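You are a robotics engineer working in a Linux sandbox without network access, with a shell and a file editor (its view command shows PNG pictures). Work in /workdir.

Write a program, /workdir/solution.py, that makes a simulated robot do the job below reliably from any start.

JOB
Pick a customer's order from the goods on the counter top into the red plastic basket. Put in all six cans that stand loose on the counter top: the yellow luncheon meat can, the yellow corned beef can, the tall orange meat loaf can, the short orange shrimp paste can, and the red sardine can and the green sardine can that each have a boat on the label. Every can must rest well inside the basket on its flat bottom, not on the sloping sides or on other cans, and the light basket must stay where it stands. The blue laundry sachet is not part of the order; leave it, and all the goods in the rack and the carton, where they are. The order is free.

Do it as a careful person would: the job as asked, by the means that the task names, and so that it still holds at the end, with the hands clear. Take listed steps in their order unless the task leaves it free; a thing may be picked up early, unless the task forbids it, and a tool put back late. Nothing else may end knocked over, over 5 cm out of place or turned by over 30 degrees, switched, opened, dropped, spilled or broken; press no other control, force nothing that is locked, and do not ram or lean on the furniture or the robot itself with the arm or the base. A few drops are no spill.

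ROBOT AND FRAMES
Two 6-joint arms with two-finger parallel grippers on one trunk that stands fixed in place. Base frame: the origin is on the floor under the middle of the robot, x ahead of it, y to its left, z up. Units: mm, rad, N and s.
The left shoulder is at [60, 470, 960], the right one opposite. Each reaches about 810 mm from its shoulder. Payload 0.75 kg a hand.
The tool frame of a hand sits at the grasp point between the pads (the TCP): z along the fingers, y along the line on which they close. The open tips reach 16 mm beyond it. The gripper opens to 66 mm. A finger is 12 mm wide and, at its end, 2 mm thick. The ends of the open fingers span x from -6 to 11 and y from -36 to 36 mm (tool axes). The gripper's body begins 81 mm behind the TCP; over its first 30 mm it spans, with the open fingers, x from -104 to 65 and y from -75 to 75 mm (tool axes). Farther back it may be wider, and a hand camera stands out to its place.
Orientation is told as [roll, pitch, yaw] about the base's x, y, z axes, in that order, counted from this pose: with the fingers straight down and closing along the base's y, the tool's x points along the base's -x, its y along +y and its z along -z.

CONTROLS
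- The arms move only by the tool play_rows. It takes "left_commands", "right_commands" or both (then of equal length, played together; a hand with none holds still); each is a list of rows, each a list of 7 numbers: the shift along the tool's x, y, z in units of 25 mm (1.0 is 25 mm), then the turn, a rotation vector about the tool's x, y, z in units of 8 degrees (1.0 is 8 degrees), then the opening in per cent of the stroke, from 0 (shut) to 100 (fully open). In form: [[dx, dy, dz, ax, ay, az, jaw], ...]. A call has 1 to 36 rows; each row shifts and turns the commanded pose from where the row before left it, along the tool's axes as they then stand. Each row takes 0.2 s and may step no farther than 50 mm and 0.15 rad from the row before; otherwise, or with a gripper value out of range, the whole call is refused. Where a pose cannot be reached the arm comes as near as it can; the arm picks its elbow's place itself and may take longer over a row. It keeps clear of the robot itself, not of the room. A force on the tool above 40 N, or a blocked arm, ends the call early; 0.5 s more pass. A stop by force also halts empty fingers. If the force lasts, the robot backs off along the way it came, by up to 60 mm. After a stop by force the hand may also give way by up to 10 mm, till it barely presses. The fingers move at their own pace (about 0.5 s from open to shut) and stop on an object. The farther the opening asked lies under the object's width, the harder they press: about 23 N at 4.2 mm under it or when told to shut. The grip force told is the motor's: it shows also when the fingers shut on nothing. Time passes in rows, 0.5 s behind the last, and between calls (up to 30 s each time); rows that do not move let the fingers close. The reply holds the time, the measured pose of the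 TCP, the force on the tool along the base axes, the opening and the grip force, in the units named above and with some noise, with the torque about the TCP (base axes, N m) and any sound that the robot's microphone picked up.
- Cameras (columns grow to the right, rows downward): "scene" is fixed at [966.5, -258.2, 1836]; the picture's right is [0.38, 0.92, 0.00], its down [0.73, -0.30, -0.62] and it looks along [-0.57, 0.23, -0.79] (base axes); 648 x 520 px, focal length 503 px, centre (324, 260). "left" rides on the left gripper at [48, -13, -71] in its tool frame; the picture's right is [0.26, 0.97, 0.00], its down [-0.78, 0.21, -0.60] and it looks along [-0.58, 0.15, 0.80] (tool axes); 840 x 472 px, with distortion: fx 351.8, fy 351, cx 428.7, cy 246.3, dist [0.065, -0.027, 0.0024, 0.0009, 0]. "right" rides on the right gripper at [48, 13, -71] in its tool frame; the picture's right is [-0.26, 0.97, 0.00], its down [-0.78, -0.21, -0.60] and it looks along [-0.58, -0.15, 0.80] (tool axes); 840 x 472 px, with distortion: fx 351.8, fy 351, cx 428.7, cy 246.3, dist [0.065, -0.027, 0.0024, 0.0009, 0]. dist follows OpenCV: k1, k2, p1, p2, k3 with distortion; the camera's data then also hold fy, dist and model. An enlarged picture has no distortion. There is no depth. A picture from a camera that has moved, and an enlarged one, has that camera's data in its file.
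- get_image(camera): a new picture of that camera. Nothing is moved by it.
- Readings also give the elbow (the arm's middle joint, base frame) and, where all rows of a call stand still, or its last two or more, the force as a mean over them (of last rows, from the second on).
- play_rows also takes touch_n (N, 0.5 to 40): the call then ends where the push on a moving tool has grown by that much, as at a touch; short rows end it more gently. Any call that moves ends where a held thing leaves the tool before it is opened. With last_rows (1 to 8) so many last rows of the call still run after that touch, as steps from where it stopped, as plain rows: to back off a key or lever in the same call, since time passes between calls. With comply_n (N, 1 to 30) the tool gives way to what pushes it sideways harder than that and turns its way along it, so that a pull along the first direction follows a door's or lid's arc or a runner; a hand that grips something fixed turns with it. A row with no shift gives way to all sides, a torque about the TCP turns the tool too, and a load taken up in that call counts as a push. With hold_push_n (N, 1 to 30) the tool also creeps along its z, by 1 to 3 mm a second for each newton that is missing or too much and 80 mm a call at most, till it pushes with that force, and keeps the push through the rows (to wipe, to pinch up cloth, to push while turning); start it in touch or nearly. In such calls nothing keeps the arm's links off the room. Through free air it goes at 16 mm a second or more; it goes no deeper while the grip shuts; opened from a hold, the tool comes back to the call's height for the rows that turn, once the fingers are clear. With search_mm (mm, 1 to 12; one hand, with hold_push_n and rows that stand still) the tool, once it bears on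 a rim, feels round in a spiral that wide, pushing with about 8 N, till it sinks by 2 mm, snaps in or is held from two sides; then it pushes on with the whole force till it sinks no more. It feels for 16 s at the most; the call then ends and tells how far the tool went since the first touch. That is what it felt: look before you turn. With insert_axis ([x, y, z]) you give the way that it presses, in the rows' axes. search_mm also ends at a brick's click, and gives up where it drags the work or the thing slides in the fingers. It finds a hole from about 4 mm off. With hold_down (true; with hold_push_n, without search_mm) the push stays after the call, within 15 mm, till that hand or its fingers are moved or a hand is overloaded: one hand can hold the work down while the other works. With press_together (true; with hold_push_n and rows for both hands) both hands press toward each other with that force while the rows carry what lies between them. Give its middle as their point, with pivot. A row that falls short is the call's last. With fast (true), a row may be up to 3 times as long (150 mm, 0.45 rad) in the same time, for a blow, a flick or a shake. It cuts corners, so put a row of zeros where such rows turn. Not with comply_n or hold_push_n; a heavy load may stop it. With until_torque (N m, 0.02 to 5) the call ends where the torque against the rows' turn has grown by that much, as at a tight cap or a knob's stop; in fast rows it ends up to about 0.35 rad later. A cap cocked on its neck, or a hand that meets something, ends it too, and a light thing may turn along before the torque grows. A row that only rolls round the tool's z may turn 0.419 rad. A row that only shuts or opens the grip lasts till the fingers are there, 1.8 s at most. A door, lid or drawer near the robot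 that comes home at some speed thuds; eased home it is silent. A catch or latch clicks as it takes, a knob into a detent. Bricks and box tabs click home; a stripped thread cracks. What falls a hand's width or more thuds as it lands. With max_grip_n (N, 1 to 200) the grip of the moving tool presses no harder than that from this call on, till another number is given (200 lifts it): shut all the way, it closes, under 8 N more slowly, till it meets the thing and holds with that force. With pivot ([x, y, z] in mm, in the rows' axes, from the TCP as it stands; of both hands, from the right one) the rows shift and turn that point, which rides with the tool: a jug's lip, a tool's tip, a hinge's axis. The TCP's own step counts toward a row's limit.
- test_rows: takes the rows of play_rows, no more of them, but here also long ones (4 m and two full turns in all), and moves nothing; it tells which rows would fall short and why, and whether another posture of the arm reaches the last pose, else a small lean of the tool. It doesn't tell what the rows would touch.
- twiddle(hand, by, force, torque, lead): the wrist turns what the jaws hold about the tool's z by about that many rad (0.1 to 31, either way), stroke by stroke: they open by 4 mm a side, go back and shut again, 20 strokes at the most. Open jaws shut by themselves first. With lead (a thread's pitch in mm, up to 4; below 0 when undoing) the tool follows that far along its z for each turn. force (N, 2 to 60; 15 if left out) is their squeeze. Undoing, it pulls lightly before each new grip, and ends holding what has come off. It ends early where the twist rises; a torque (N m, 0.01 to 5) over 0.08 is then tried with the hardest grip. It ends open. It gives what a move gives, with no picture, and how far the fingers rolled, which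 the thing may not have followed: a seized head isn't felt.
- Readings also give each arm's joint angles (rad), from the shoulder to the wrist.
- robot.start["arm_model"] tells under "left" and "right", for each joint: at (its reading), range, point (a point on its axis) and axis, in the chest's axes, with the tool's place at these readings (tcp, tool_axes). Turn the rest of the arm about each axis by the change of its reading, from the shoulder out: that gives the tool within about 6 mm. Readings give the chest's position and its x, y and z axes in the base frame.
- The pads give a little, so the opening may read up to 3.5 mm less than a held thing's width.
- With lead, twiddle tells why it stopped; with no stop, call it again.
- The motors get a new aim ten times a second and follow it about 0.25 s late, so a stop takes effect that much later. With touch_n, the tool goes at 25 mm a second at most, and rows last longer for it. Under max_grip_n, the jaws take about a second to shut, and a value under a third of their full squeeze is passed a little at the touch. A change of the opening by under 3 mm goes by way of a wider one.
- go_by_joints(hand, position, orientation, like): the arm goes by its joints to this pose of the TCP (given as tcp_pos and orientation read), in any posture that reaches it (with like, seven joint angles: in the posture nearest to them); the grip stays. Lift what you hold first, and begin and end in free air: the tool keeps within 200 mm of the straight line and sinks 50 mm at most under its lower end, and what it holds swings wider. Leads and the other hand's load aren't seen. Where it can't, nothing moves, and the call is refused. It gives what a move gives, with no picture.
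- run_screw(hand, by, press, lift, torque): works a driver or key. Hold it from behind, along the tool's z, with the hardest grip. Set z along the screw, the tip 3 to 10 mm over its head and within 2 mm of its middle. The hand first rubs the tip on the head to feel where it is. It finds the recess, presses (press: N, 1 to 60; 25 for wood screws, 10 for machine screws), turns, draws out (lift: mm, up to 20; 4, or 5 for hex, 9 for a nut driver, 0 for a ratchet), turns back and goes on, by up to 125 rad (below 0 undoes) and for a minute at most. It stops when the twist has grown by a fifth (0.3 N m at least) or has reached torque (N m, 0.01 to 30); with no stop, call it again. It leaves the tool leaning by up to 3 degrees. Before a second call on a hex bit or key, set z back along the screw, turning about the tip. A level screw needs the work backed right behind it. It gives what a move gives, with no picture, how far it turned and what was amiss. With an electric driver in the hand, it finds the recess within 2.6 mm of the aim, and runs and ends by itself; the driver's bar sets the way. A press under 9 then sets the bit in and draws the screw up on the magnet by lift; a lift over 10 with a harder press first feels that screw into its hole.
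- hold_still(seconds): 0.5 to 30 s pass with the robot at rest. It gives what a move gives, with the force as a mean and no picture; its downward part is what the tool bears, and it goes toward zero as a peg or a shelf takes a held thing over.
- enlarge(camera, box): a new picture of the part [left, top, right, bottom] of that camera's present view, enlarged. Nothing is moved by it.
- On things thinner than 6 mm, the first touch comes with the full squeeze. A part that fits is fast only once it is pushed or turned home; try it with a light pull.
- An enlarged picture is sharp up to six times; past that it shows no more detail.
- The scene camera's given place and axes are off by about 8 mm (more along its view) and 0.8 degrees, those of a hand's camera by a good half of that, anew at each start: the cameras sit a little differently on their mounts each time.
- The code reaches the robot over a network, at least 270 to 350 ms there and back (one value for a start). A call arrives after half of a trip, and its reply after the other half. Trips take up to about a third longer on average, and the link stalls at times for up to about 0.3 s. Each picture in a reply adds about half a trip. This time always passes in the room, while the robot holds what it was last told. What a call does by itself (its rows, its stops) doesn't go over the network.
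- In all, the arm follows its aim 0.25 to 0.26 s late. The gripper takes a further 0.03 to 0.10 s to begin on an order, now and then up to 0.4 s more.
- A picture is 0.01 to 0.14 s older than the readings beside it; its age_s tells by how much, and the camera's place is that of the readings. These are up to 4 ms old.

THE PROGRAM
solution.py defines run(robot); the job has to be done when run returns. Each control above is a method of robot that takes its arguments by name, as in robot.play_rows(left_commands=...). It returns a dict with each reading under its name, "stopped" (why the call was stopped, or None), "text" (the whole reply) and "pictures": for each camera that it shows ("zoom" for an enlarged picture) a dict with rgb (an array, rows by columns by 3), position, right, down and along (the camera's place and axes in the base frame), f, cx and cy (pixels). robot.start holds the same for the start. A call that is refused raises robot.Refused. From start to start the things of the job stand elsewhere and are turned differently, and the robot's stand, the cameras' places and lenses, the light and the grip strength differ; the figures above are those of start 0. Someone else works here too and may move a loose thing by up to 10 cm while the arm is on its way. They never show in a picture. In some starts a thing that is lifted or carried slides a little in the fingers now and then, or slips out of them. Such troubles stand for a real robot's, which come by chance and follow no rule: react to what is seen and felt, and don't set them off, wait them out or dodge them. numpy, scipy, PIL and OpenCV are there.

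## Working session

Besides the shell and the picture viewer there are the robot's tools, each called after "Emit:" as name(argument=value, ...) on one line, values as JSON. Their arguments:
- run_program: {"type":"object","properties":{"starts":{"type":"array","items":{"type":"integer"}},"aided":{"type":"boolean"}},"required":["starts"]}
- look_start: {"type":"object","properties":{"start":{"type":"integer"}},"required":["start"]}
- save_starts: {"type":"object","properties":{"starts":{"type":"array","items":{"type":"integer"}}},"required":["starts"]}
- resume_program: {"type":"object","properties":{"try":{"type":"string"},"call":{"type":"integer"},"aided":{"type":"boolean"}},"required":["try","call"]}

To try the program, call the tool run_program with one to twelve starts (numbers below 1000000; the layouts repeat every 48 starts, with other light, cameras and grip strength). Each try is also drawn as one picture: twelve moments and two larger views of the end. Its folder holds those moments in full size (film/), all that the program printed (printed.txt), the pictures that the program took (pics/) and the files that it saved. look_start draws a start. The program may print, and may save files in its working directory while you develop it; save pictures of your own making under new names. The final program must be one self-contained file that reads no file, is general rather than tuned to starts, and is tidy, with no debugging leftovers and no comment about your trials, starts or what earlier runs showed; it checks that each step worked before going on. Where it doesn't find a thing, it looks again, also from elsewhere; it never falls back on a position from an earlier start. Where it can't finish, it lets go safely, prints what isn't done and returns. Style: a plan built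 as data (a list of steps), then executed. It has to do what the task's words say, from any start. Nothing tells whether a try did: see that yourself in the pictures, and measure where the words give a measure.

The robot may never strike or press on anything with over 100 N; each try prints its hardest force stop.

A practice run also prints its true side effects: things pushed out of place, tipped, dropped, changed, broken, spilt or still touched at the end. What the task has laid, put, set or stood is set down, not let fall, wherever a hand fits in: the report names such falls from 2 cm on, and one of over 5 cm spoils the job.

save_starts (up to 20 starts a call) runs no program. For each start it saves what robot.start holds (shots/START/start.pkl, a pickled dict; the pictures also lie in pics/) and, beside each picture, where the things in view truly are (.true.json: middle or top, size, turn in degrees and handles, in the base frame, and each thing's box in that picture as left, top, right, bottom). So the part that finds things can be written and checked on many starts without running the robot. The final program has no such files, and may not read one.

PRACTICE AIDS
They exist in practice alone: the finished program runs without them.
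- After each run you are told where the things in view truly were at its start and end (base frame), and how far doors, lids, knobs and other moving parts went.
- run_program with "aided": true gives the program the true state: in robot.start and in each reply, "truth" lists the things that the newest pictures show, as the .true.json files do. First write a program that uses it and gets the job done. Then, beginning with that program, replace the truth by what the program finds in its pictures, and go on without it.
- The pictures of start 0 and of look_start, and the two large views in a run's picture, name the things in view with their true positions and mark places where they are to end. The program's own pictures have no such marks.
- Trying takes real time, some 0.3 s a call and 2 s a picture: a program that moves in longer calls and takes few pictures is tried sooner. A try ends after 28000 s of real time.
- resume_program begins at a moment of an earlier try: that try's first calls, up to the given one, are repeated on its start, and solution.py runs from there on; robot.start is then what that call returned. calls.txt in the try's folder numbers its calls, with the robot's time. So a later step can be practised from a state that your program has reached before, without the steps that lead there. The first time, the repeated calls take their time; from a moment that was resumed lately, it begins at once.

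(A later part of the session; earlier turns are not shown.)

```bash
cd /workdir; cat src/p0_head.py src/p1_geom.py
```

```text
"""Picks the six loose cans from the counter top into the red basket.

The counter is surveyed in pictures, a list of steps is planned from a model of
the arms and hands, and the steps are carried out one by one under the eye of
the hand cameras. The counter is surveyed again after every step; where it is
not as the plan expects, the rest is planned anew from what is seen. A can under
the carton's open flap is drawn out, or else the flap is lifted and laid back.
"""
from collections import Counter
from contextlib import suppress
from dataclasses import dataclass, replace
from functools import lru_cache, partial
from itertools import product

import cv2
import numpy as np
from scipy.spatial import cKDTree
from scipy.spatial.transform import Rotation

# Sizes, in mm.
COUNTER_Z = 920.0
CAN_R = 27.0
TALL, SHORT = 87.5, 54.0
FLOOR_Z = COUNTER_Z + 3.0           # the basket's flat bottom
FLOOR_AXES = (123.0, 91.0)
RIM_AXES = (134.3, 99.5)
RIM_R = 3.5
RIM_Z = COUNTER_Z + 86.0
HANDLE_AXES = (133.0, 95.0)         # the handle lies folded on one half of the rim
HANDLE_Z = RIM_Z + 8.0
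CARTON_HALF = (95.0, 125.0)
CARTON_Z = COUNTER_Z + 103.0
SIDE_FLAP, FRONT_FLAP = 92.0, 36.0  # how far they stand out
FLAP_HALF = 89.5                    # half a side flap's length
LAID, RAISED = -0.1, 2.2            # a side flap's angle over the level, in rad

SHOULDER = {"left": np.array([60.0, 470.0, 960.0]), "right": np.array([60.0, -470.0, 960.0])}
HANDS = tuple(SHOULDER)
ARM = 605.8                         # shoulder to wrist, stretched
REACH = 594.0                       # as far as it is stretched here
HAND = 200.0                        # wrist to TCP
STROKE = 66.0
GRIP_DEPTH = 14.0                   # of the TCP under the lid
CAMERA = np.array([48, 0, -71])     # in the tool frame
PARK_Z, LOOK_Z = 1120.0, 1165.0     # of the TCP
UP = np.array([0.0, 0.0, 1.0])

ORDER = ("yellow", "yellow", "orange", "short", "red", "green")


@dataclass(eq=False)
class Can:
    """A can on the counter or in the basket.

    If it has toppled, `lying` is the heading from foot to lid; it rises that way by `slope` if it leans on something.
    """
    kind: str
    xy: np.ndarray
    in_basket: bool = False
    lying: float = None
    slope: float = 0.0
    packed: bool = False            # set down on the basket's flat bottom
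    ends_known: bool = False        # the pull tab has shown which end is the lid

    @property
    def upright(self):
        return self.lying is None

    @property
    def colour(self):
        return "orange" if self.kind == "short" else self.kind

    @property
    def height(self):
        return SHORT if self.kind == "short" else TALL

    @property
    def ground(self):
        return FLOOR_Z if self.in_basket else COUNTER_Z

    @property
    def top(self):
        return self.ground + self.height * abs(self.axis[..., 2]) + 2 * CAN_R * length(self.axis[..., :2])

    @property
    def middle(self):
        return at_height(self.xy, (self.ground + self.top) / 2)

    @property
    def axis(self):
        return UP if self.upright else at_height(heading(self.lying) * np.cos(self.slope)[..., None], np.sin(self.slope))

    @property
    def lid(self):
        return self.middle + self.axis * self.height / 2

    @property
    def foot(self):
        return self.middle - self.axis * self.height / 2

    def swap_ends(self):
        self.lying, self.slope = self.lying + np.pi, -self.slope


@dataclass
class Scene:
    """What stands on the counter. The basket is (x, y, yaw); `bounds` outlines known counter.

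    `flap` is the angle of the carton's right flap; once it has been `lifted`, what lies under it is known.
    `snags` holds the hand, its place and its axes wherever a move has gone wrong.
    """
    basket: np.ndarray
    cans: list
    carton: np.ndarray = None
    sachet: np.ndarray = None
    bounds: np.ndarray = None
    flap: float = LAID
    lifted: bool = False
    snags: tuple = ()

    def nearest(self, can):
        return min(self.cans, key=lambda other: length(other.xy - can.xy))

    def swapping(self, can, *others):
        """The scene without a can, or with another in its stead."""
        gone = self.nearest(can)
        return replace(self, cans=[other for other in self.cans if other is not gone] + list(others))

    def matches(self, other):
        return (len(self.cans) == len(other.cans) and (self.basket == other.basket).all()
                and abs(self.flap - other.flap) < 0.12
                and all(length(other.nearest(can).lid - can.lid) < 5 for can in self.cans))


def lacking(cans):
    """The kinds in the order that some cans do not make up."""
    return list((Counter(ORDER) - Counter(can.kind for can in cans)).elements())


@dataclass
class Move:
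    """One step of the plan: a hand takes a can and sets it down as `goal`.

    `pick` and `place` are the hand's yaw, tilt and roll. The TCP goes `depth` under the lid and
    stays `shy` of the can's axis. The hand comes from above, or, if `slanting`, along its fingers.
    A can that is `drawn` stays on the counter all the way.
    """
    hand: str
    can: Can
    pick: np.ndarray
    goal: Can
    place: np.ndarray
    depth: float = GRIP_DEPTH
    shy: float = 0.0
    slanting: bool = False
    drawn: bool = False

    def outcome(self, scene):
        return scene.swapping(self.can, self.goal)


@dataclass
class Fold:
    """One step of the plan: shut fingers turn the carton's right flap to an angle.

    The TCP goes along `way`, with the hand's yaw, tilt and roll at `angles`.
    """
    hand: str
    flap: float
    way: np.ndarray
    angles: np.ndarray

    def outcome(self, scene):
        return replace(scene, flap=self.flap, lifted=True)


class Trouble(Exception):
    """A step did not go as planned."""


class Stopped(Trouble):
    """An arm did not get to the end of a move."""


class NotThere(Trouble):
    """A thing is not where it was taken to be."""


def persist(action, *arguments):
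    """Does something, with two more tries where it runs into trouble."""
    for _ in range(2):
        with suppress(Trouble):
            return action(*arguments)
    return action(*arguments)


# ---------------------------------------------------------------- geometry

def heading(yaw):
    return np.stack([np.cos(yaw), np.sin(yaw)], -1)


def turned(xy, yaw):
    x, y, c, s = xy[..., 0], xy[..., 1], np.cos(yaw), np.sin(yaw)
    return np.stack([c * x - s * y, s * x + c * y], -1)


def at_height(xy, z):
    xy = np.asarray(xy, float)
    return np.concatenate([xy, np.broadcast_to(z, xy.shape[:-1])[..., None]], -1)


def length(v):
    return np.linalg.norm(v, axis=-1)


def unit(v):
    return v / np.maximum(length(v), 1e-9)[..., None]


def dot(a, b):
    return (a * b).sum(-1)


def wrap(angle):
    return (angle + np.pi) % (2 * np.pi) - np.pi


def rotation(vector):
    return Rotation.from_rotvec(vector).as_matrix()


def turning(a, b):
    """The least rotation that takes one direction to another."""
    return rotation(unit(np.cross(a, b)) * np.arccos(np.clip(dot(a, b), -1, 1))[..., None])


def grid(*ranges):
    """All combinations of some ranges, one to a row."""
    return np.stack(np.meshgrid(*ranges, indexing="ij"), -1).reshape(-1, len(ranges)).astype(float)


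def line(a, b, count):
    share = np.linspace(0, 1, count)[:, None]
    return np.asarray(a)[..., None, :] * (1 - share) + np.asarray(b)[..., None, :] * share


def oval(pose, axes, count):
    """Points round an oval at (x, y) or (x, y, yaw)."""
    ring = heading(np.linspace(0, 2 * np.pi, count, endpoint=False)) * axes
    return pose[..., None, :2] + turned(ring, pose[..., 2:3].sum(-1, keepdims=True))


def depth_inside(pose, axes, xy):
    """How far points lie inside an oval (negative outside)."""
    local = turned(xy - pose[:2], -pose[2]) / axes
    return np.sign(1 - length(local)) * cKDTree(oval(pose, axes, 180)).query(xy)[0]


def tool_axes(yaw, tilt, roll=0.0):
    """The fingers lean by `tilt` from straight down toward `yaw`; without roll they close level."""
    angles = np.stack(np.broadcast_arrays(roll, -tilt, yaw), -1)
    matrices = Rotation.from_euler("xyz", angles.reshape(-1, 3)).as_matrix()
    return matrices.reshape(angles.shape + (3,)) * (-1, 1, -1)


def tool_angles(axes):
    return Rotation.from_matrix(axes * (-1, 1, -1)).as_euler("xyz")[..., ::-1] * (1, -1, 1)


def bearing(hand, xy):
    offset = xy[..., :2] - SHOULDER[hand][:2]
    return np.arctan2(offset[..., 1], offset[..., 0])


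def sideways(hand, xy):
    """The level direction in which an arm swings past a place."""
    return at_height(heading(bearing(hand, xy) + np.pi / 2), 0)


def posture(hand, tcp, axes):
    """The elbow's and the wrist's place from the shoulder, and the level axis that the arm bends about."""
    wrist = tcp - HAND * axes[..., 2] - SHOULDER[hand]
    side = unit(np.cross(UP, wrist))
    sag = np.sqrt(np.maximum(ARM ** 2 - dot(wrist, wrist), 0))[..., None]
    return (wrist + sag * np.cross(unit(wrist), side)) / 2, wrist, side


def wrist_axes(hand, tcp, axes):
    """The axes of the three wrist joints in a pose, one to a row."""
    elbow, wrist, _ = posture(hand, tcp, axes)
    return unit(np.array([wrist - elbow, np.cross(wrist - elbow, axes[:, 2]), axes[:, 2]]))


def flexed(hand, tcp, axes, angles):
    """The pose with the wrist joints turned further by some angles."""
    turn = np.linalg.multi_dot(rotation(wrist_axes(hand, tcp, axes) * angles[:, None]))
    return tcp + HAND * (turn @ axes - axes)[:, 2], turn @ axes


def stretch(hand, tcp, axes):
    """Shoulder-to-wrist distance of a pose; beyond reach where a wrist joint would be cramped."""
    elbow, wrist, side = posture(hand, tcp, axes)
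    forearm = unit(wrist - elbow)
    bend, hinge = dot(forearm, axes[..., 2]), unit(np.cross(forearm, axes[..., 2]))
    good = ((length(wrist[..., :2]) > 110) & (bend < 0.96) & (bend > -0.53)
            & (dot(hinge, side) > -0.2) & (dot(hinge, axes[..., 1]) > -0.85))
    return np.where(good, length(wrist), 2 * ARM)


@lru_cache(None)
def hand_points(opening, spacing):
    """Points on the skin of a hand, in its tool frame."""
    boxes = [((-55, -75, -110), (25, 75, -81)),         # body
             ((40, -27, -90), (65, 27, -66)),           # camera, of either hand
             ((-104, -25, -140), (-55, 25, -88)),       # block on the far side
             ((-35, -35, -235), (35, 35, -110))]        # wrist
    for z, side in product(np.arange(16, -81, -spacing), (-1, 1)):
        grown = min((16 - z) / 66, 1)
        boxes.append(((-6 - 18 * grown, side * opening / 2, z),
                      (11 + 16 * grown, side * (opening / 2 + 2.5 + 22 * grown), z)))
    skins = []
    for low, high in boxes:
        points = grid(*(np.linspace(a, b, int(np.ceil(abs(b - a) / spacing)) + 1) for a, b in zip(low, high)))
        skins.append(points[((points == low) | (points == high)).any(1)])
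    return np.vstack(skins)


GAP_CELL, GAP_HALF = 2.0, 120


@lru_cache(None)
def underside(tilt, opening):
    """Height of a hand's underside over the TCP, as a map seen from above."""
    points = hand_points(opening, 1.4) @ tool_axes(0, tilt).T
    cell = np.clip(np.rint(points[:, :2] / GAP_CELL).astype(int) + GAP_HALF, 0, 2 * GAP_HALF)
    heights = np.full((2 * GAP_HALF + 1,) * 2, 1e3)
    np.minimum.at(heights, tuple(cell.T), points[:, 2])
    return heights


@lru_cache(None)
def gap_table(tilt, opening, radius, rise):
    """Gap between a hand and a post whose top is `rise` over the TCP, by the post's place.

    Parts far from the TCP count as larger, since the hand's lean is not known well.
    """
    heights = underside(tilt, opening)
    table = np.full(heights.shape, 60.0, np.float32)
    for above in range(-24, 41, 2):
        solid = (heights <= rise + above).astype(np.uint8)
        if solid.any():
            outside, inside = (cv2.distanceTransform(m, cv2.DIST_L2, 5) for m in (1 - solid, solid))
            aside = (outside - np.maximum(inside - 1, 0)) * GAP_CELL - radius
            table = np.minimum(table, corner_gap(aside, above))
    far = length(np.moveaxis(np.indices(table.shape), 0, -1) - GAP_HALF) * GAP_CELL
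    return table - (0.05 * np.maximum(far - radius - 40, 0)).astype(np.float32)


def corner_gap(a, b):
    """Distance from a solid's corner, given the distances from its two faces."""
    return np.hypot(np.maximum(a, 0), np.maximum(b, 0)) + np.minimum(np.maximum(a, b), 0)


def hand_gap(xy, z, yaw, tilt, opening, posts, radius, top):
    """Smallest gap between a hand that comes down to (xy, z) and a set of like posts."""
    table = gap_table(float(tilt), opening, radius, round(top - z))
    local = turned((posts - xy[..., None, :]).astype(np.float32), np.float32(-yaw))
    cell = np.clip(np.rint(local / GAP_CELL).astype(int) + GAP_HALF, 0, 2 * GAP_HALF)
    return table[cell[..., 0], cell[..., 1]].min(-1)


def by_flap(angle, along, out, off=0.0):
    """A place along the right flap's hinge, out from it and off its upper face, if the carton is at (0, 0)."""
    y, z = np.moveaxis(turned(np.stack(np.broadcast_arrays(out, off), -1), angle), -1, 0)
    return np.stack(np.broadcast_arrays(along, -CARTON_HALF[1] - y, CARTON_Z + z), -1)


def flap_corners(carton, angle=LAID):
    """The corners of the right flap at an angle, of the left flap and of the hanging front flap."""
    across, out = np.array([(-1, 1, 1, -1), (0, 0, 1, 1)])
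    right, left = (by_flap(turn, across * FLAP_HALF, out * SIDE_FLAP) for turn in (angle, LAID))
    front = np.c_[-CARTON_HALF[0] - out * FRONT_FLAP, across * (CARTON_HALF[1] - 5), CARTON_Z + 4 - out * 86]
    return [at_height(carton, 0)[..., None, :] + flap for flap in (right, left * (1, -1, 1), front)]


def carton_posts(scene):
    """Points round the carton's flaps, in sets of like height: (places, top)."""
    points = np.vstack([line(a, b, int(length(b - a) / 8) + 2) for flap in flap_corners(scene.carton, scene.flap)
                        for a, b in zip(flap, np.roll(flap, 1, 0))])
    tops = CARTON_Z + 20 * np.ceil(np.maximum(points[:, 2] - CARTON_Z - 5, 0) / 20)
    return [(points[tops == top, :2], top) for top in np.unique(tops)]


def carton_gap(scene, points):
    """Distance of points from the carton: its box with the hanging front flap, and its side flaps.

    These give a little to a push from below.
    """
    (x, y), (dx, dy, z) = CARTON_HALF, np.moveaxis(points - at_height(scene.carton, CARTON_Z), -1, 0)
    front = FRONT_FLAP * np.clip(0.1 - z / 86, 0, 1)
    box = corner_gap(corner_gap(abs(dx + front / 2) - x - front / 2, abs(dy) - y), z)
    out, off = np.moveaxis(turned(np.stack([abs(dy) - y, z], -1), -max(scene.flap, 0) * (dy < 0)), -1, 0)
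    flaps = corner_gap(corner_gap(abs(dx) - FLAP_HALF, abs(out - SIDE_FLAP / 2) - SIDE_FLAP / 2), abs(off) - 4)
    return np.minimum(box, flaps)


def clearance(scene, points):
    """Distance of points from the basket, the carton and the cans."""
    z = points[..., 2]
    axes = np.add(FLOOR_AXES, np.clip((z[..., None] - FLOOR_Z) / (RIM_Z - FLOOR_Z), 0, 1) * np.subtract(RIM_AXES, FLOOR_AXES))
    local = turned(points[..., :2] - scene.basket[:2], -scene.basket[2]) / axes
    wall = (length(local) - 1) / np.maximum(length(unit(local) / axes), 1e-3)
    gap = corner_gap(abs(wall) - RIM_R, z - HANDLE_Z)
    if scene.carton is not None:
        gap = np.minimum(gap, carton_gap(scene, points))
    for can in scene.cans:
        along = dot(points - can.middle, can.axis)
        across = length(points - can.middle - along[..., None] * can.axis)
        gap = np.minimum(gap, corner_gap(across - CAN_R, abs(along) - can.height / 2))
    return gap
```

```bash
cd /workdir; cat src/p3a_view.py; sed -n 1,66p src/p3b_find.py; sed -n 124,260p src/p3b_find.py
```

```text
# ---------------------------------------------------------------- pictures

BLURS = np.array([0.6, 1.2, 2.4, 4.8, 9.6])
MAP_UNIT = np.float32(4000)         # maps are kept as whole numbers

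COUNTER_RGB = (0.62, 0.55, 0.46)
COUNTER_SAMPLES = grid(np.arange(400, 700, 15), np.arange(-450, 600, 15), [COUNTER_Z])

# Least and greatest hue in degrees, least and greatest saturation, least brightness.
COLOURS = {"yellow": (33, 60, 0.56, 2, 0.25), "orange": (14, 28, 0.48, 2, 0.2), "red": (-15, 12, 0.48, 2, 0.1),
           "green": (85, 185, 0.16, 2, 0.04), "card": (24, 34, 0.42, 0.6, 0.15), "blue": (195, 235, 0.5, 2, 0.1),
           "bare": (22, 44, 0.12, 0.42, 0.2)}
GLARING_YELLOW = (50, 66, 0.3, 2, 0.45)     # where the picture is overexposed


def step(x):
    return np.clip(x + 0.5, 0, 1)


def edge_maps(rgb):
    """The slopes of a picture, with doubled angles: as they are, and compared with their surroundings."""
    slopes = 0
    for plane, weight in zip(cv2.split(cv2.cvtColor(rgb, cv2.COLOR_RGB2Lab)), (0.25, 0.375, 0.375)):
        x, y = cv2.Scharr(plane, -1, 1, 0, scale=weight), cv2.Scharr(plane, -1, 0, 1, scale=weight)
        slopes += np.dstack([x * x - y * y, 2 * x * y])
    strength = np.sqrt(cv2.magnitude(*cv2.split(slopes))) + 1e-6
    slopes /= (strength * (cv2.GaussianBlur(strength, (0, 0), 3) * 2 + 14))[..., None]
    yield "edge", slopes
    yield "strength", strength / 1000


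def colour_maps(rgb):
    hue, saturation, value = cv2.split(cv2.cvtColor(rgb, cv2.COLOR_RGB2HSV))
    hue = (hue + 60) % 360 - 60

    def within(first, last, low, high, bright):
        return (step(np.minimum(hue - first, last - hue) / 3) * step(value / bright - 1)
                * step(np.minimum(saturation - low, high - saturation) / 0.1))

    for name, limits in COLOURS.items():
        yield name, np.maximum(within(*limits), within(*GLARING_YELLOW) if name == "yellow" else 0)
    yield "dark", step((0.3 - value) / 0.3)
    yield "robot", np.float32((value < 0.42) & (saturation < 0.2))
    yield "open", np.ones_like(value)
    yield "flap", np.zeros_like(value)


def pick_out(image, pixels):
    flat = pixels.reshape(-1, pixels.shape[-1]).astype(np.complex64)
    values = np.concatenate([cv2.remap(image, part.real, part.imag, cv2.INTER_LINEAR)
                             for part in np.array_split(flat, len(flat) // 30000 + 1)])
    return values.reshape(pixels.shape + values.shape[2:])


class View:
    """A picture with its camera, and maps of its edges and colours."""

    def __init__(self, picture):
        self.position = np.array(picture["position"], float)
        self.axes = Rotation.from_matrix([picture[k] for k in ("right", "down", "along")]).as_matrix()
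        f, cx, cy = (picture[k] for k in ("f", "cx", "cy"))
        self.lens = np.array([[f, 0, cx], [0, picture.get("fy", f), cy], [0, 0, 1]])
        rgb = np.float32(picture["rgb"]) / 255
        if "dist" in picture:
            rgb = cv2.remap(rgb, *cv2.initUndistortRectifyMap(self.lens, np.array(picture["dist"], float), None, self.lens,
                                                              rgb.shape[1::-1], cv2.CV_32FC1),
                            cv2.INTER_LINEAR, borderMode=cv2.BORDER_REPLICATE)
        cv2.GaussianBlur(rgb, (0, 0), 0.7, rgb)
        rgb *= self.balance(rgb)
        self.maps = {(name, 0): np.int16(values * MAP_UNIT) for find in (edge_maps, colour_maps) for name, values in find(rgb)}

    def balance(self, rgb):
        """The gains that take out the camera's colour cast, judged by the bare counter."""
        rgb = pick_out(rgb, self.pixels(COUNTER_SAMPLES))
        bare = rgb[(rgb.min(1) > 0.55 * rgb.max(1)) & (rgb.max(1) > 0.35) & (rgb[:, 0] > rgb[:, 2])]
        return COUNTER_RGB / np.median(bare, 0) if len(bare) > 40 else 1

    def carry(self, turn, shift):
        """Turns the camera about the origin, then shifts it."""
        self.position, self.axes = turn @ self.position + shift, self.axes @ turn.T

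    def levelling(self):
        """The turn of the camera that brings the room's straight edges onto the base's axes."""
        power = (self.maps["strength", 0] * (1000 / MAP_UNIT)) ** 2
        slopes = unit(np.float32(self.maps["edge", 0])) * power[..., None]
        mean, total = (cv2.GaussianBlur(m, (0, 0), 2.5) for m in (slopes, power))
        curved = np.uint8(self.maps["robot", 0] + self.maps["red", 0] > 0.3 * MAP_UNIT)
        curved[[0, -1]] = curved[:, [0, -1]] = 1
        rows, columns = np.nonzero((length(mean) > 0.93 * total) & (power > 60)
                                   & (cv2.dilate(curved, np.ones((11, 11))) == 0))
        across = heading(np.arctan2(*mean[rows, columns].T[::-1]) / 2)
        planes = unit(np.c_[across, -dot(across, np.c_[columns, rows])] @ self.lens @ self.axes)
        vector = np.zeros(3)
        for slack in np.radians(np.geomspace(5, 0.7, 14)):
            normals = planes @ rotation(vector).T
            nearest = np.eye(3)[abs(normals).argmin(1)]
            miss, slope = dot(normals, nearest), np.cross(normals, nearest)
            weighted = slope.T / (1 + (miss / slack) ** 2) ** 2
            vector -= np.linalg.solve(weighted @ slope + 0.1 * np.eye(3), weighted @ miss)
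        return rotation(vector)

    def ignore(self, corners, mark=("open", 0)):
        """Blanks out the edges of something that is in the way, given its corners, and marks it in a map."""
        pixels = self.pixels(corners)
        hull = cv2.convexHull(np.int32(np.c_[pixels.real, pixels.imag]))
        for name, value in (("edge", 0), mark):
            cv2.fillConvexPoly(self.maps[name, 0], hull, [float(value * MAP_UNIT)] * 2)
            cv2.polylines(self.maps[name, 0], [hull], True, [float(value * MAP_UNIT)] * 2, 9)
        self.maps = {(name, blur): values for (name, blur), values in self.maps.items() if not blur}

    def scale(self, point):
        """Pixels to the millimetre at a point."""
        return self.lens[0, 0] / length(point - self.position)

    def pixels(self, points):
        """Picture places as complex numbers, column + row j."""
        seen = (points - self.position[..., None, :]) @ np.swapaxes(self.lens @ self.axes, -1, -2)
        return (seen[..., 0] + 1j * seen[..., 1]) / np.maximum(seen[..., 2], 1e-3)

    def sample(self, name, pixels, blur):
        if (name, blur) not in self.maps:
            self.maps[name, blur] = cv2.GaussianBlur(self.maps[name, 0], (0, 0), blur)
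        return pick_out(self.maps[name, blur], pixels) / MAP_UNIT

    def colour(self, name, points, blur):
        """The share of the points that show a colour."""
        return self.sample(name, self.pixels(points), blur).mean(-1)

    def edge(self, curve, blur):
        """How well a curve follows an edge: about 1 on a clear one, about 0 on bare or busy ground."""
        pixels = self.pixels(curve)
        edges = self.sample("edge", (pixels[..., 1:] + pixels[..., :-1]) / 2, blur)
        along = np.exp(2j * np.angle(np.diff(pixels)))
        return -(edges[..., 0] * along.real + edges[..., 1] * along.imag).mean(-1) * np.hypot(1, blur / 1.2)


def blur_for(doubt):
    return BLURS[abs(np.log(BLURS / (0.3 * doubt))).argmin()]


def fit(score, guess, spread, pixels_per_mm, rng, rounds=14, count=400):
    """Climbs to the best score from about a guess; returns the figures found and their score.

    The pictures are blurred at first to match the doubt in the first figures, which are places.
    """
    mean, spread = np.array(guess, float), np.array(spread, float)
    cover, best = np.diag(spread ** 2), mean
    for _ in range(rounds):
        blur = blur_for(pixels_per_mm * np.sqrt(np.diag(cover)[:2].mean()))
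        tries = np.vstack([best, rng.multivariate_normal(mean, cover, count)])
        order = np.argsort(0.01 * (((tries - guess) / spread) ** 2).sum(-1) - score(tries, blur))
        elite, best = tries[order[:count // 12]], tries[order[0]]
        mean, cover = elite.mean(0), 0.2 * cover + 0.8 * np.cov(elite.T)
    return best, float(score(best[None], BLURS[0])[0])


def best_fit(repeats, *problem, **options):
    return max((fit(*problem, **options) for _ in range(repeats)), key=lambda found: found[1])


def peaks(score, guesses, spread, pixels_per_mm, rng, count):
    """Climbs from the best few of many guesses, taking only one from each neighbourhood."""
    if not len(guesses):
        return []
    blur = blur_for(2 * spread[0] * pixels_per_mm)
    values = np.concatenate([score(part, blur) for part in np.array_split(guesses, len(guesses) // 2000 + 1)])
    found = []
    while len(found) < count and values.max() > -np.inf:
        guess = guesses[values.argmax()]
        found.append(fit(score, guess, spread, pixels_per_mm, rng, rounds=8, count=150))
        values[length(guesses[:, :2] - guess[:2]) < 6 * spread[0]] = -np.inf
    return sorted(found, key=lambda peak: -peak[1])


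class CanShape:
    """Curves on cans with these lid centres and axes, measured from the end that a camera faces."""

    def __init__(self, view, lid, axis, height):
        over = dot(view.position - lid, axis)[..., None]
        toward = view.position - lid - over * axis
        self.flipped, self.open = over < -height, (over > 0) | (over < -height)
        self.end, self.axis = lid - self.flipped * height * axis, np.where(self.flipped, -axis, axis)
        self.height, self.front = height, unit(toward)
        self.side = np.cross(self.axis, self.front)
        self.half = np.arccos(np.minimum(CAN_R / length(toward), 0.95))[..., None]
        self.end_on = np.clip((CAN_R + 18 - length(toward)) / 16, 0, 1) * self.open[..., 0]

    def points(self, angle, depth, radius=CAN_R - 0.4):
        angle, depth = np.broadcast_arrays(angle, depth)
        return (self.end[..., None, :] - depth[..., None] * self.axis[..., None, :]
                + radius * (np.cos(angle)[..., None] * self.front[..., None, :]
                            + np.sin(angle)[..., None] * self.side[..., None, :]))

    def near_arc(self, depth):
        return self.points(self.half * np.linspace(-1, 1, 13), depth)

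    def crest(self, beyond=0.0):
        """The outline of the nearer end against what lies behind it."""
        along = np.linspace(-1, 1, 19)
        angle = np.where(self.open, np.pi + (np.pi - self.half) * along, self.half * along)
        return self.points(angle, 0.5 - 0.5 * beyond, CAN_R - 0.4 + beyond)

    def flank(self, sign, beyond=0.0):
        return self.points(sign * self.half, np.linspace(4, self.height - 4, 11), CAN_R - 0.8 + beyond)

    def label(self, first=0.15, last=0.9):
        across, down = grid(np.linspace(-0.85, 0.85, 7), np.linspace(first, last, 5)).T
        return self.points(self.half * across, self.height * down)

    def face(self, radius, count=12):
        return self.points(np.linspace(0, 2 * np.pi, count), 2.0, radius)

    def along_outline(self, measure):
        """The weighted mean of some measure over the curves that show as edges. End on, only the crest does."""
        crest = measure(self.crest())
        whole = (0.26 * crest + 0.2 * measure(self.near_arc(3.5)) + 0.14 * measure(self.near_arc(self.height - 0.5))
                 + 0.2 * measure(self.flank(-1)) + 0.2 * measure(self.flank(1)))
        return whole + self.end_on * (0.8 * crest - whole)

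    def tab_sides(self):
        """The long sides of a pull tab on the nearer end, at every turn and a few heights."""
        x = np.linspace(-8, 19, 14)
        y = np.interp(x, (0, 11, 20), (8.4, 6.3, 2.3))
        turn, depth, aside = grid(np.radians(np.arange(0, 360, 5)), np.arange(0.5, 4), (-1.5, 0, 1.5)).T[..., None]
        return [self.points(turn + sign * np.arctan2(y, x), depth, np.hypot(x, y)[:, None])
                + aside[..., None] * self.side for sign in (-1, 1)]


# ---------------------------------------------------------------- finding things

GLIMPSED, SEEN, SURE = 0.38, 0.5, 0.62      # the least scores of a can
CLEAR = 0.64                                # the least clearness of an outline that leaves no doubt
MIDDLE = np.array([450, 50, RIM_Z])


@dataclass
class Sighting:
    can: Can
    score: float
    view: View
    known: Can = None               # the can of the scene that it is taken for

    def clashes(self, other):
        """Whether the two cannot both be true."""
        a, b = (line(can.foot, can.lid, 7)[2:5] for can in (self.can, other.can))
        lids = self.view.pixels(np.array([self.can.lid, other.can.lid]))
        return (length(a[:, None, :2] - b[:, :2]).min() < 2 * CAN_R - 10 or self.known and self.known is other.known
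                or self.view is other.view and abs(lids[0] - lids[1]) < 15 * self.view.scale(self.can.lid))

    def bears_out(self, other):
        """Whether this one shows the same can from elsewhere."""
        return (min(self.score, other.score) > GLIMPSED and self.can.kind == other.can.kind
                and not any(sighting.can is sighting.known for sighting in (self, other))
                and length(self.view.position - other.view.position) > 50
                and length(self.can.middle - other.can.middle) < 12 and abs(dot(self.can.axis, other.can.axis)) > 0.95)


def finger_edges(opening, reach):
    """For either finger, the ends of its outline's edges in the tool frame: (finger, edge, end, xyz)."""
    far, near, outer = np.array([[-1.7, 0, 16], [7.8, 0, 16], [7.8, 3, 16]]) + (0, opening / 2, 0)
    edges = np.array([(far, near), (far, far + np.multiply((-0.347, 0.093, -1), reach)),
                      (outer, outer + np.multiply((0.22, 0.377, -1), reach))])
    return np.array([edges * (1, side, 1) for side in (-1, 1)])


def finger_score(view, shift, blur):
    """How well the open fingers' outline fits a view in the tool frame, if the camera sits off by a shift."""
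    total = 0
    for side, edges in zip((-1, 1), finger_edges(STROKE, 30)):
        for ends, inward in zip(edges, ((0, 0, -2), (2, 0, 0), (-1.4, -1.4 * side, 0))):
            curve = line(*ends, 13) - shift[:, None]
            total += (view.edge(curve, blur) + view.colour("dark", curve + inward, blur)
                      - view.colour("dark", curve - inward, blur)) / 6
    return total


def counter_grid(spacing, *more):
    return grid(np.arange(230, 760, spacing), np.arange(-580, 780, spacing), *more)


def basket_score(view, pose, blur):
    """How well a basket's outline parts red from the rest. A fourth figure in the pose raises it."""
    rise = pose[..., 3:].sum(-1, keepdims=True)
    rings = [at_height(oval(pose[..., :3], axes, 90), z + rise) for axes, z in
             ((RIM_AXES, RIM_Z - RIM_R), (HANDLE_AXES, HANDLE_Z - RIM_R), (np.add(FLOOR_AXES, 1), COUNTER_Z + 2))]
    rim, handle, foot = (view.pixels(ring) for ring in rings)
    outward = 1j * np.exp(1j * np.angle(np.roll(rim, -1, -1) - np.roll(rim, 1, -1)))
    depth = ((rings[0] - view.position[..., None, :]) * view.axes[..., None, 2, :]).sum(-1)
    raised = np.maximum(((handle - rim) / outward).real * (np.arange(90) >= 45), 0)
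    outline = rim + outward * np.maximum(raised + RIM_R * view.lens[0, 0] / depth, ((foot - rim) / outward).real)
    inside, outside = (view.sample("red", outline + side * (1 + blur) * outward, blur) for side in (-1, 1))
    return (inside - outside).mean(-1)


def can_score(view, can, blur):
    """How well a can's outline follows edges, as far as the carton's flap does not hide it."""
    shape = CanShape(view, can.lid, can.axis, can.height)
    hidden = shape.along_outline(partial(view.colour, "flap", blur=0))
    return shape.along_outline(partial(view.edge, blur=blur)) / np.maximum(1 - hidden, 0.35)


def lid_score(view, can, blur):
    return view.edge(CanShape(view, can.lid, can.axis, can.height).face(CAN_R - 0.4, 40), blur)


def shows(view, can, colour):
    """The share of a can's place in the picture that has some colour: of its end, and of its side if that is free."""
    shape = CanShape(view, can.lid, can.axis, can.height)
    return min(view.colour(colour, part, BLURS[0]) for part in (shape.face(15), shape.label())[:2 - can.in_basket])


def ends_are_right(view, lid, axis, height):
    """Whether the pull tab is at the end taken for the lid; None where neither end shows well."""
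    shape = CanShape(view, lid, axis, height)
    if dot(unit(view.position - shape.end), shape.axis) < 0.3 or view.colour("open", shape.face(15), 0) < 0.9:
        return None
    has_tab = sum(view.edge(side, BLURS[0]) for side in shape.tab_sides()).max() > 0.48
    return has_tab != shape.flipped.item()


def known_cans(view, scene, kinds, rng):
    """Sightings of the scene's loose cans about where they should be."""
    for can in (can for can in scene.cans if can.kind in kinds and not can.packed):
        def at(pose):
            return replace(can, xy=pose[..., :2], lying=None if can.upright else pose[..., 2])

        pose, value = best_fit(3, lambda poses, blur: can_score(view, at(poses), blur), np.r_[can.xy, can.lying or 0],
                               (4, 4, 0.1), view.scale(can.lid), rng, rounds=9, count=150)
        yield Sighting(at(pose), value + label_score(view, at(pose)) + 0.1, view, can)


def packed_cans(view, scene, kinds, rng):
    """Sightings of the packed cans by their lids.

    The short can has the last claim to a lid, and may be hidden unless its place shows red.
    """
    for can in (can for can in scene.cans if can.kind in kinds and can.packed):
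        spots = can.xy + grid(np.arange(-60, 61, 3), np.arange(-60, 61, 3))
        for xy, value in peaks(lambda xy, blur: lid_score(view, replace(can, xy=xy), blur), spots, (3, 3),
                               view.scale(can.lid), rng, 4):
            score = value + 0.24 - 0.003 * length(xy - can.xy)
            if score > SURE:
                flat = depth_inside(scene.basket, FLOOR_AXES, xy) > CAN_R - 8
                weight = 0.1 if can.kind == "short" else 1
                yield Sighting(replace(can, xy=xy, packed=flat), SURE + weight * (score - SURE), view, can)
        if can.top < RIM_Z and shows(view, can, "open") > 0.9 and shows(view, can, "red") < 0.85:
            yield Sighting(can, SURE - 0.01, view, can)


def zones(view, scene):
    """The places in a view where a can may be: (on the counter, False) and (in the basket, True)."""
    spots = counter_grid(4)
    spots = spots[view.sample("open", view.pixels(at_height(spots, COUNTER_Z + CAN_R)[:, None]), 0)[:, 0] > 0]
    if scene.carton is not None:
        spots = spots[(abs(spots - scene.carton) > np.add(CARTON_HALF, 15)).any(1)]
    depth = depth_inside(scene.basket, RIM_AXES, spots)
    return (spots[depth < -12], False), (spots[depth > CAN_R], True)


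def standing_cans(view, scene, kinds, rng):
    for (spots, in_basket), alike in product(zones(view, scene), (kinds - {"short"}, kinds & {"short"})):
        def score(xy, blur):
            return can_score(view, Can(min(alike), xy, in_basket), blur)

        for xy, value in peaks(score, spots, (3, 3), view.scale(MIDDLE), rng, 14 - 7 * in_basket) if alike else ():
            for can in (Can(kind, xy, in_basket) for kind in sorted(alike)):
                yield Sighting(can, value + label_score(view, can), view)


def lying_cans(view, scene, kinds, rng, slopes=(0.0,)):
    """Where no end shows, the foot is taken to be the end nearer to where the can toppled."""
    for (spots, in_basket), kind, slope in product(zones(view, scene), sorted(kinds), slopes):
        def score(poses, blur):
            can = Can(kind, poses[:, :2], in_basket, poses[:, 2], slope and poses[:, 3])
            return can_score(view, can, blur) + label_score(view, can)

        if len(spots):
            middles = at_height(oval(spots, 20, 8), COUNTER_Z + CAN_R)
            spots = spots[view.colour(Can(kind, spots).colour, middles, BLURS[2]) > 0.15]
        turns = np.arange(0, 2 * np.pi if slope else np.pi, np.pi / 14)
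        guesses = np.vstack([at_height(at_height(spots, turn), slope) for turn in turns])
        for pose, value in peaks(score, guesses, (3, 3, 0.12, 0.08), view.scale(MIDDLE), rng, 6):
            can = Can(kind, pose[:2], in_basket, pose[2], slope and pose[3])
            right = ends_are_right(view, can.lid, can.axis, can.height)
            can.ends_known = right is not None
            if right is None:
                ways = [can.xy - old.xy for old in scene.cans if old.kind == kind and not old.packed]
                right = dot(min(ways, key=length, default=0), heading(can.lying)) >= 0
            if not right:
                can.swap_ends()
            yield Sighting(can, value - (0.16 if slope else 0.08), view)


def leaning_cans(view, scene, kinds, rng):
    return lying_cans(view, scene, kinds, rng, slopes=(0.35, 0.7, 1.05))


def choose(sightings, least):
    """The best sightings that do not clash and that the order has room for."""
    chosen = []
    for new in sorted(sightings, key=lambda sighting: -sighting.score):
        if (new.score > least and new.can.kind in lacking(old.can for old in chosen)
                and not any(new.clashes(old) for old in chosen)):
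            chosen.append(new)
    return chosen


def pinpoint(view, can, lid, axis, doubt, sway, rng):
    """The lid and the axis of a can close by, from a guess at both, and the clearness of its outline.

    A seam or the rim's inner edge can pass for the outline, so what lies just beyond it counts too.
    """
    guess, spread, scale = np.r_[lid, axis], np.r_[doubt, sway], view.scale(lid)

    def score(tries, blur):
        shape = CanShape(view, tries[:, :3], unit(tries[:, 3:]), can.height)
        beyond = sum(view.colour(can.colour, shape.flank(sign, 1.5 + blur / scale), blur) for sign in (-1, 1))
        beyond += view.edge(shape.crest(1.2), BLURS[0]) * (blur < scale / 2)
        return (shape.along_outline(partial(view.edge, blur=blur)) - 0.1 * beyond
                - 0.012 * (((tries - guess) / spread) ** 2).sum(-1))

    fine = np.minimum(spread, np.repeat((2.0, 0.06), 3))
    rough = peaks(score, guess + spread * rng.normal(size=(5000, 6)), fine, scale, rng, 4)[0][0]
    best, _ = best_fit(3, score, rough, fine, scale, rng, rounds=10, count=250)
    shape = CanShape(view, best[:3], unit(best[3:]), can.height)
    edges, shown = (shape.along_outline(partial(measure, blur=BLURS[0]))
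                    for measure in (view.edge, partial(view.colour, "open")))
    return best[:3], unit(best[3:]), edges / max(shown, 0.5)
```

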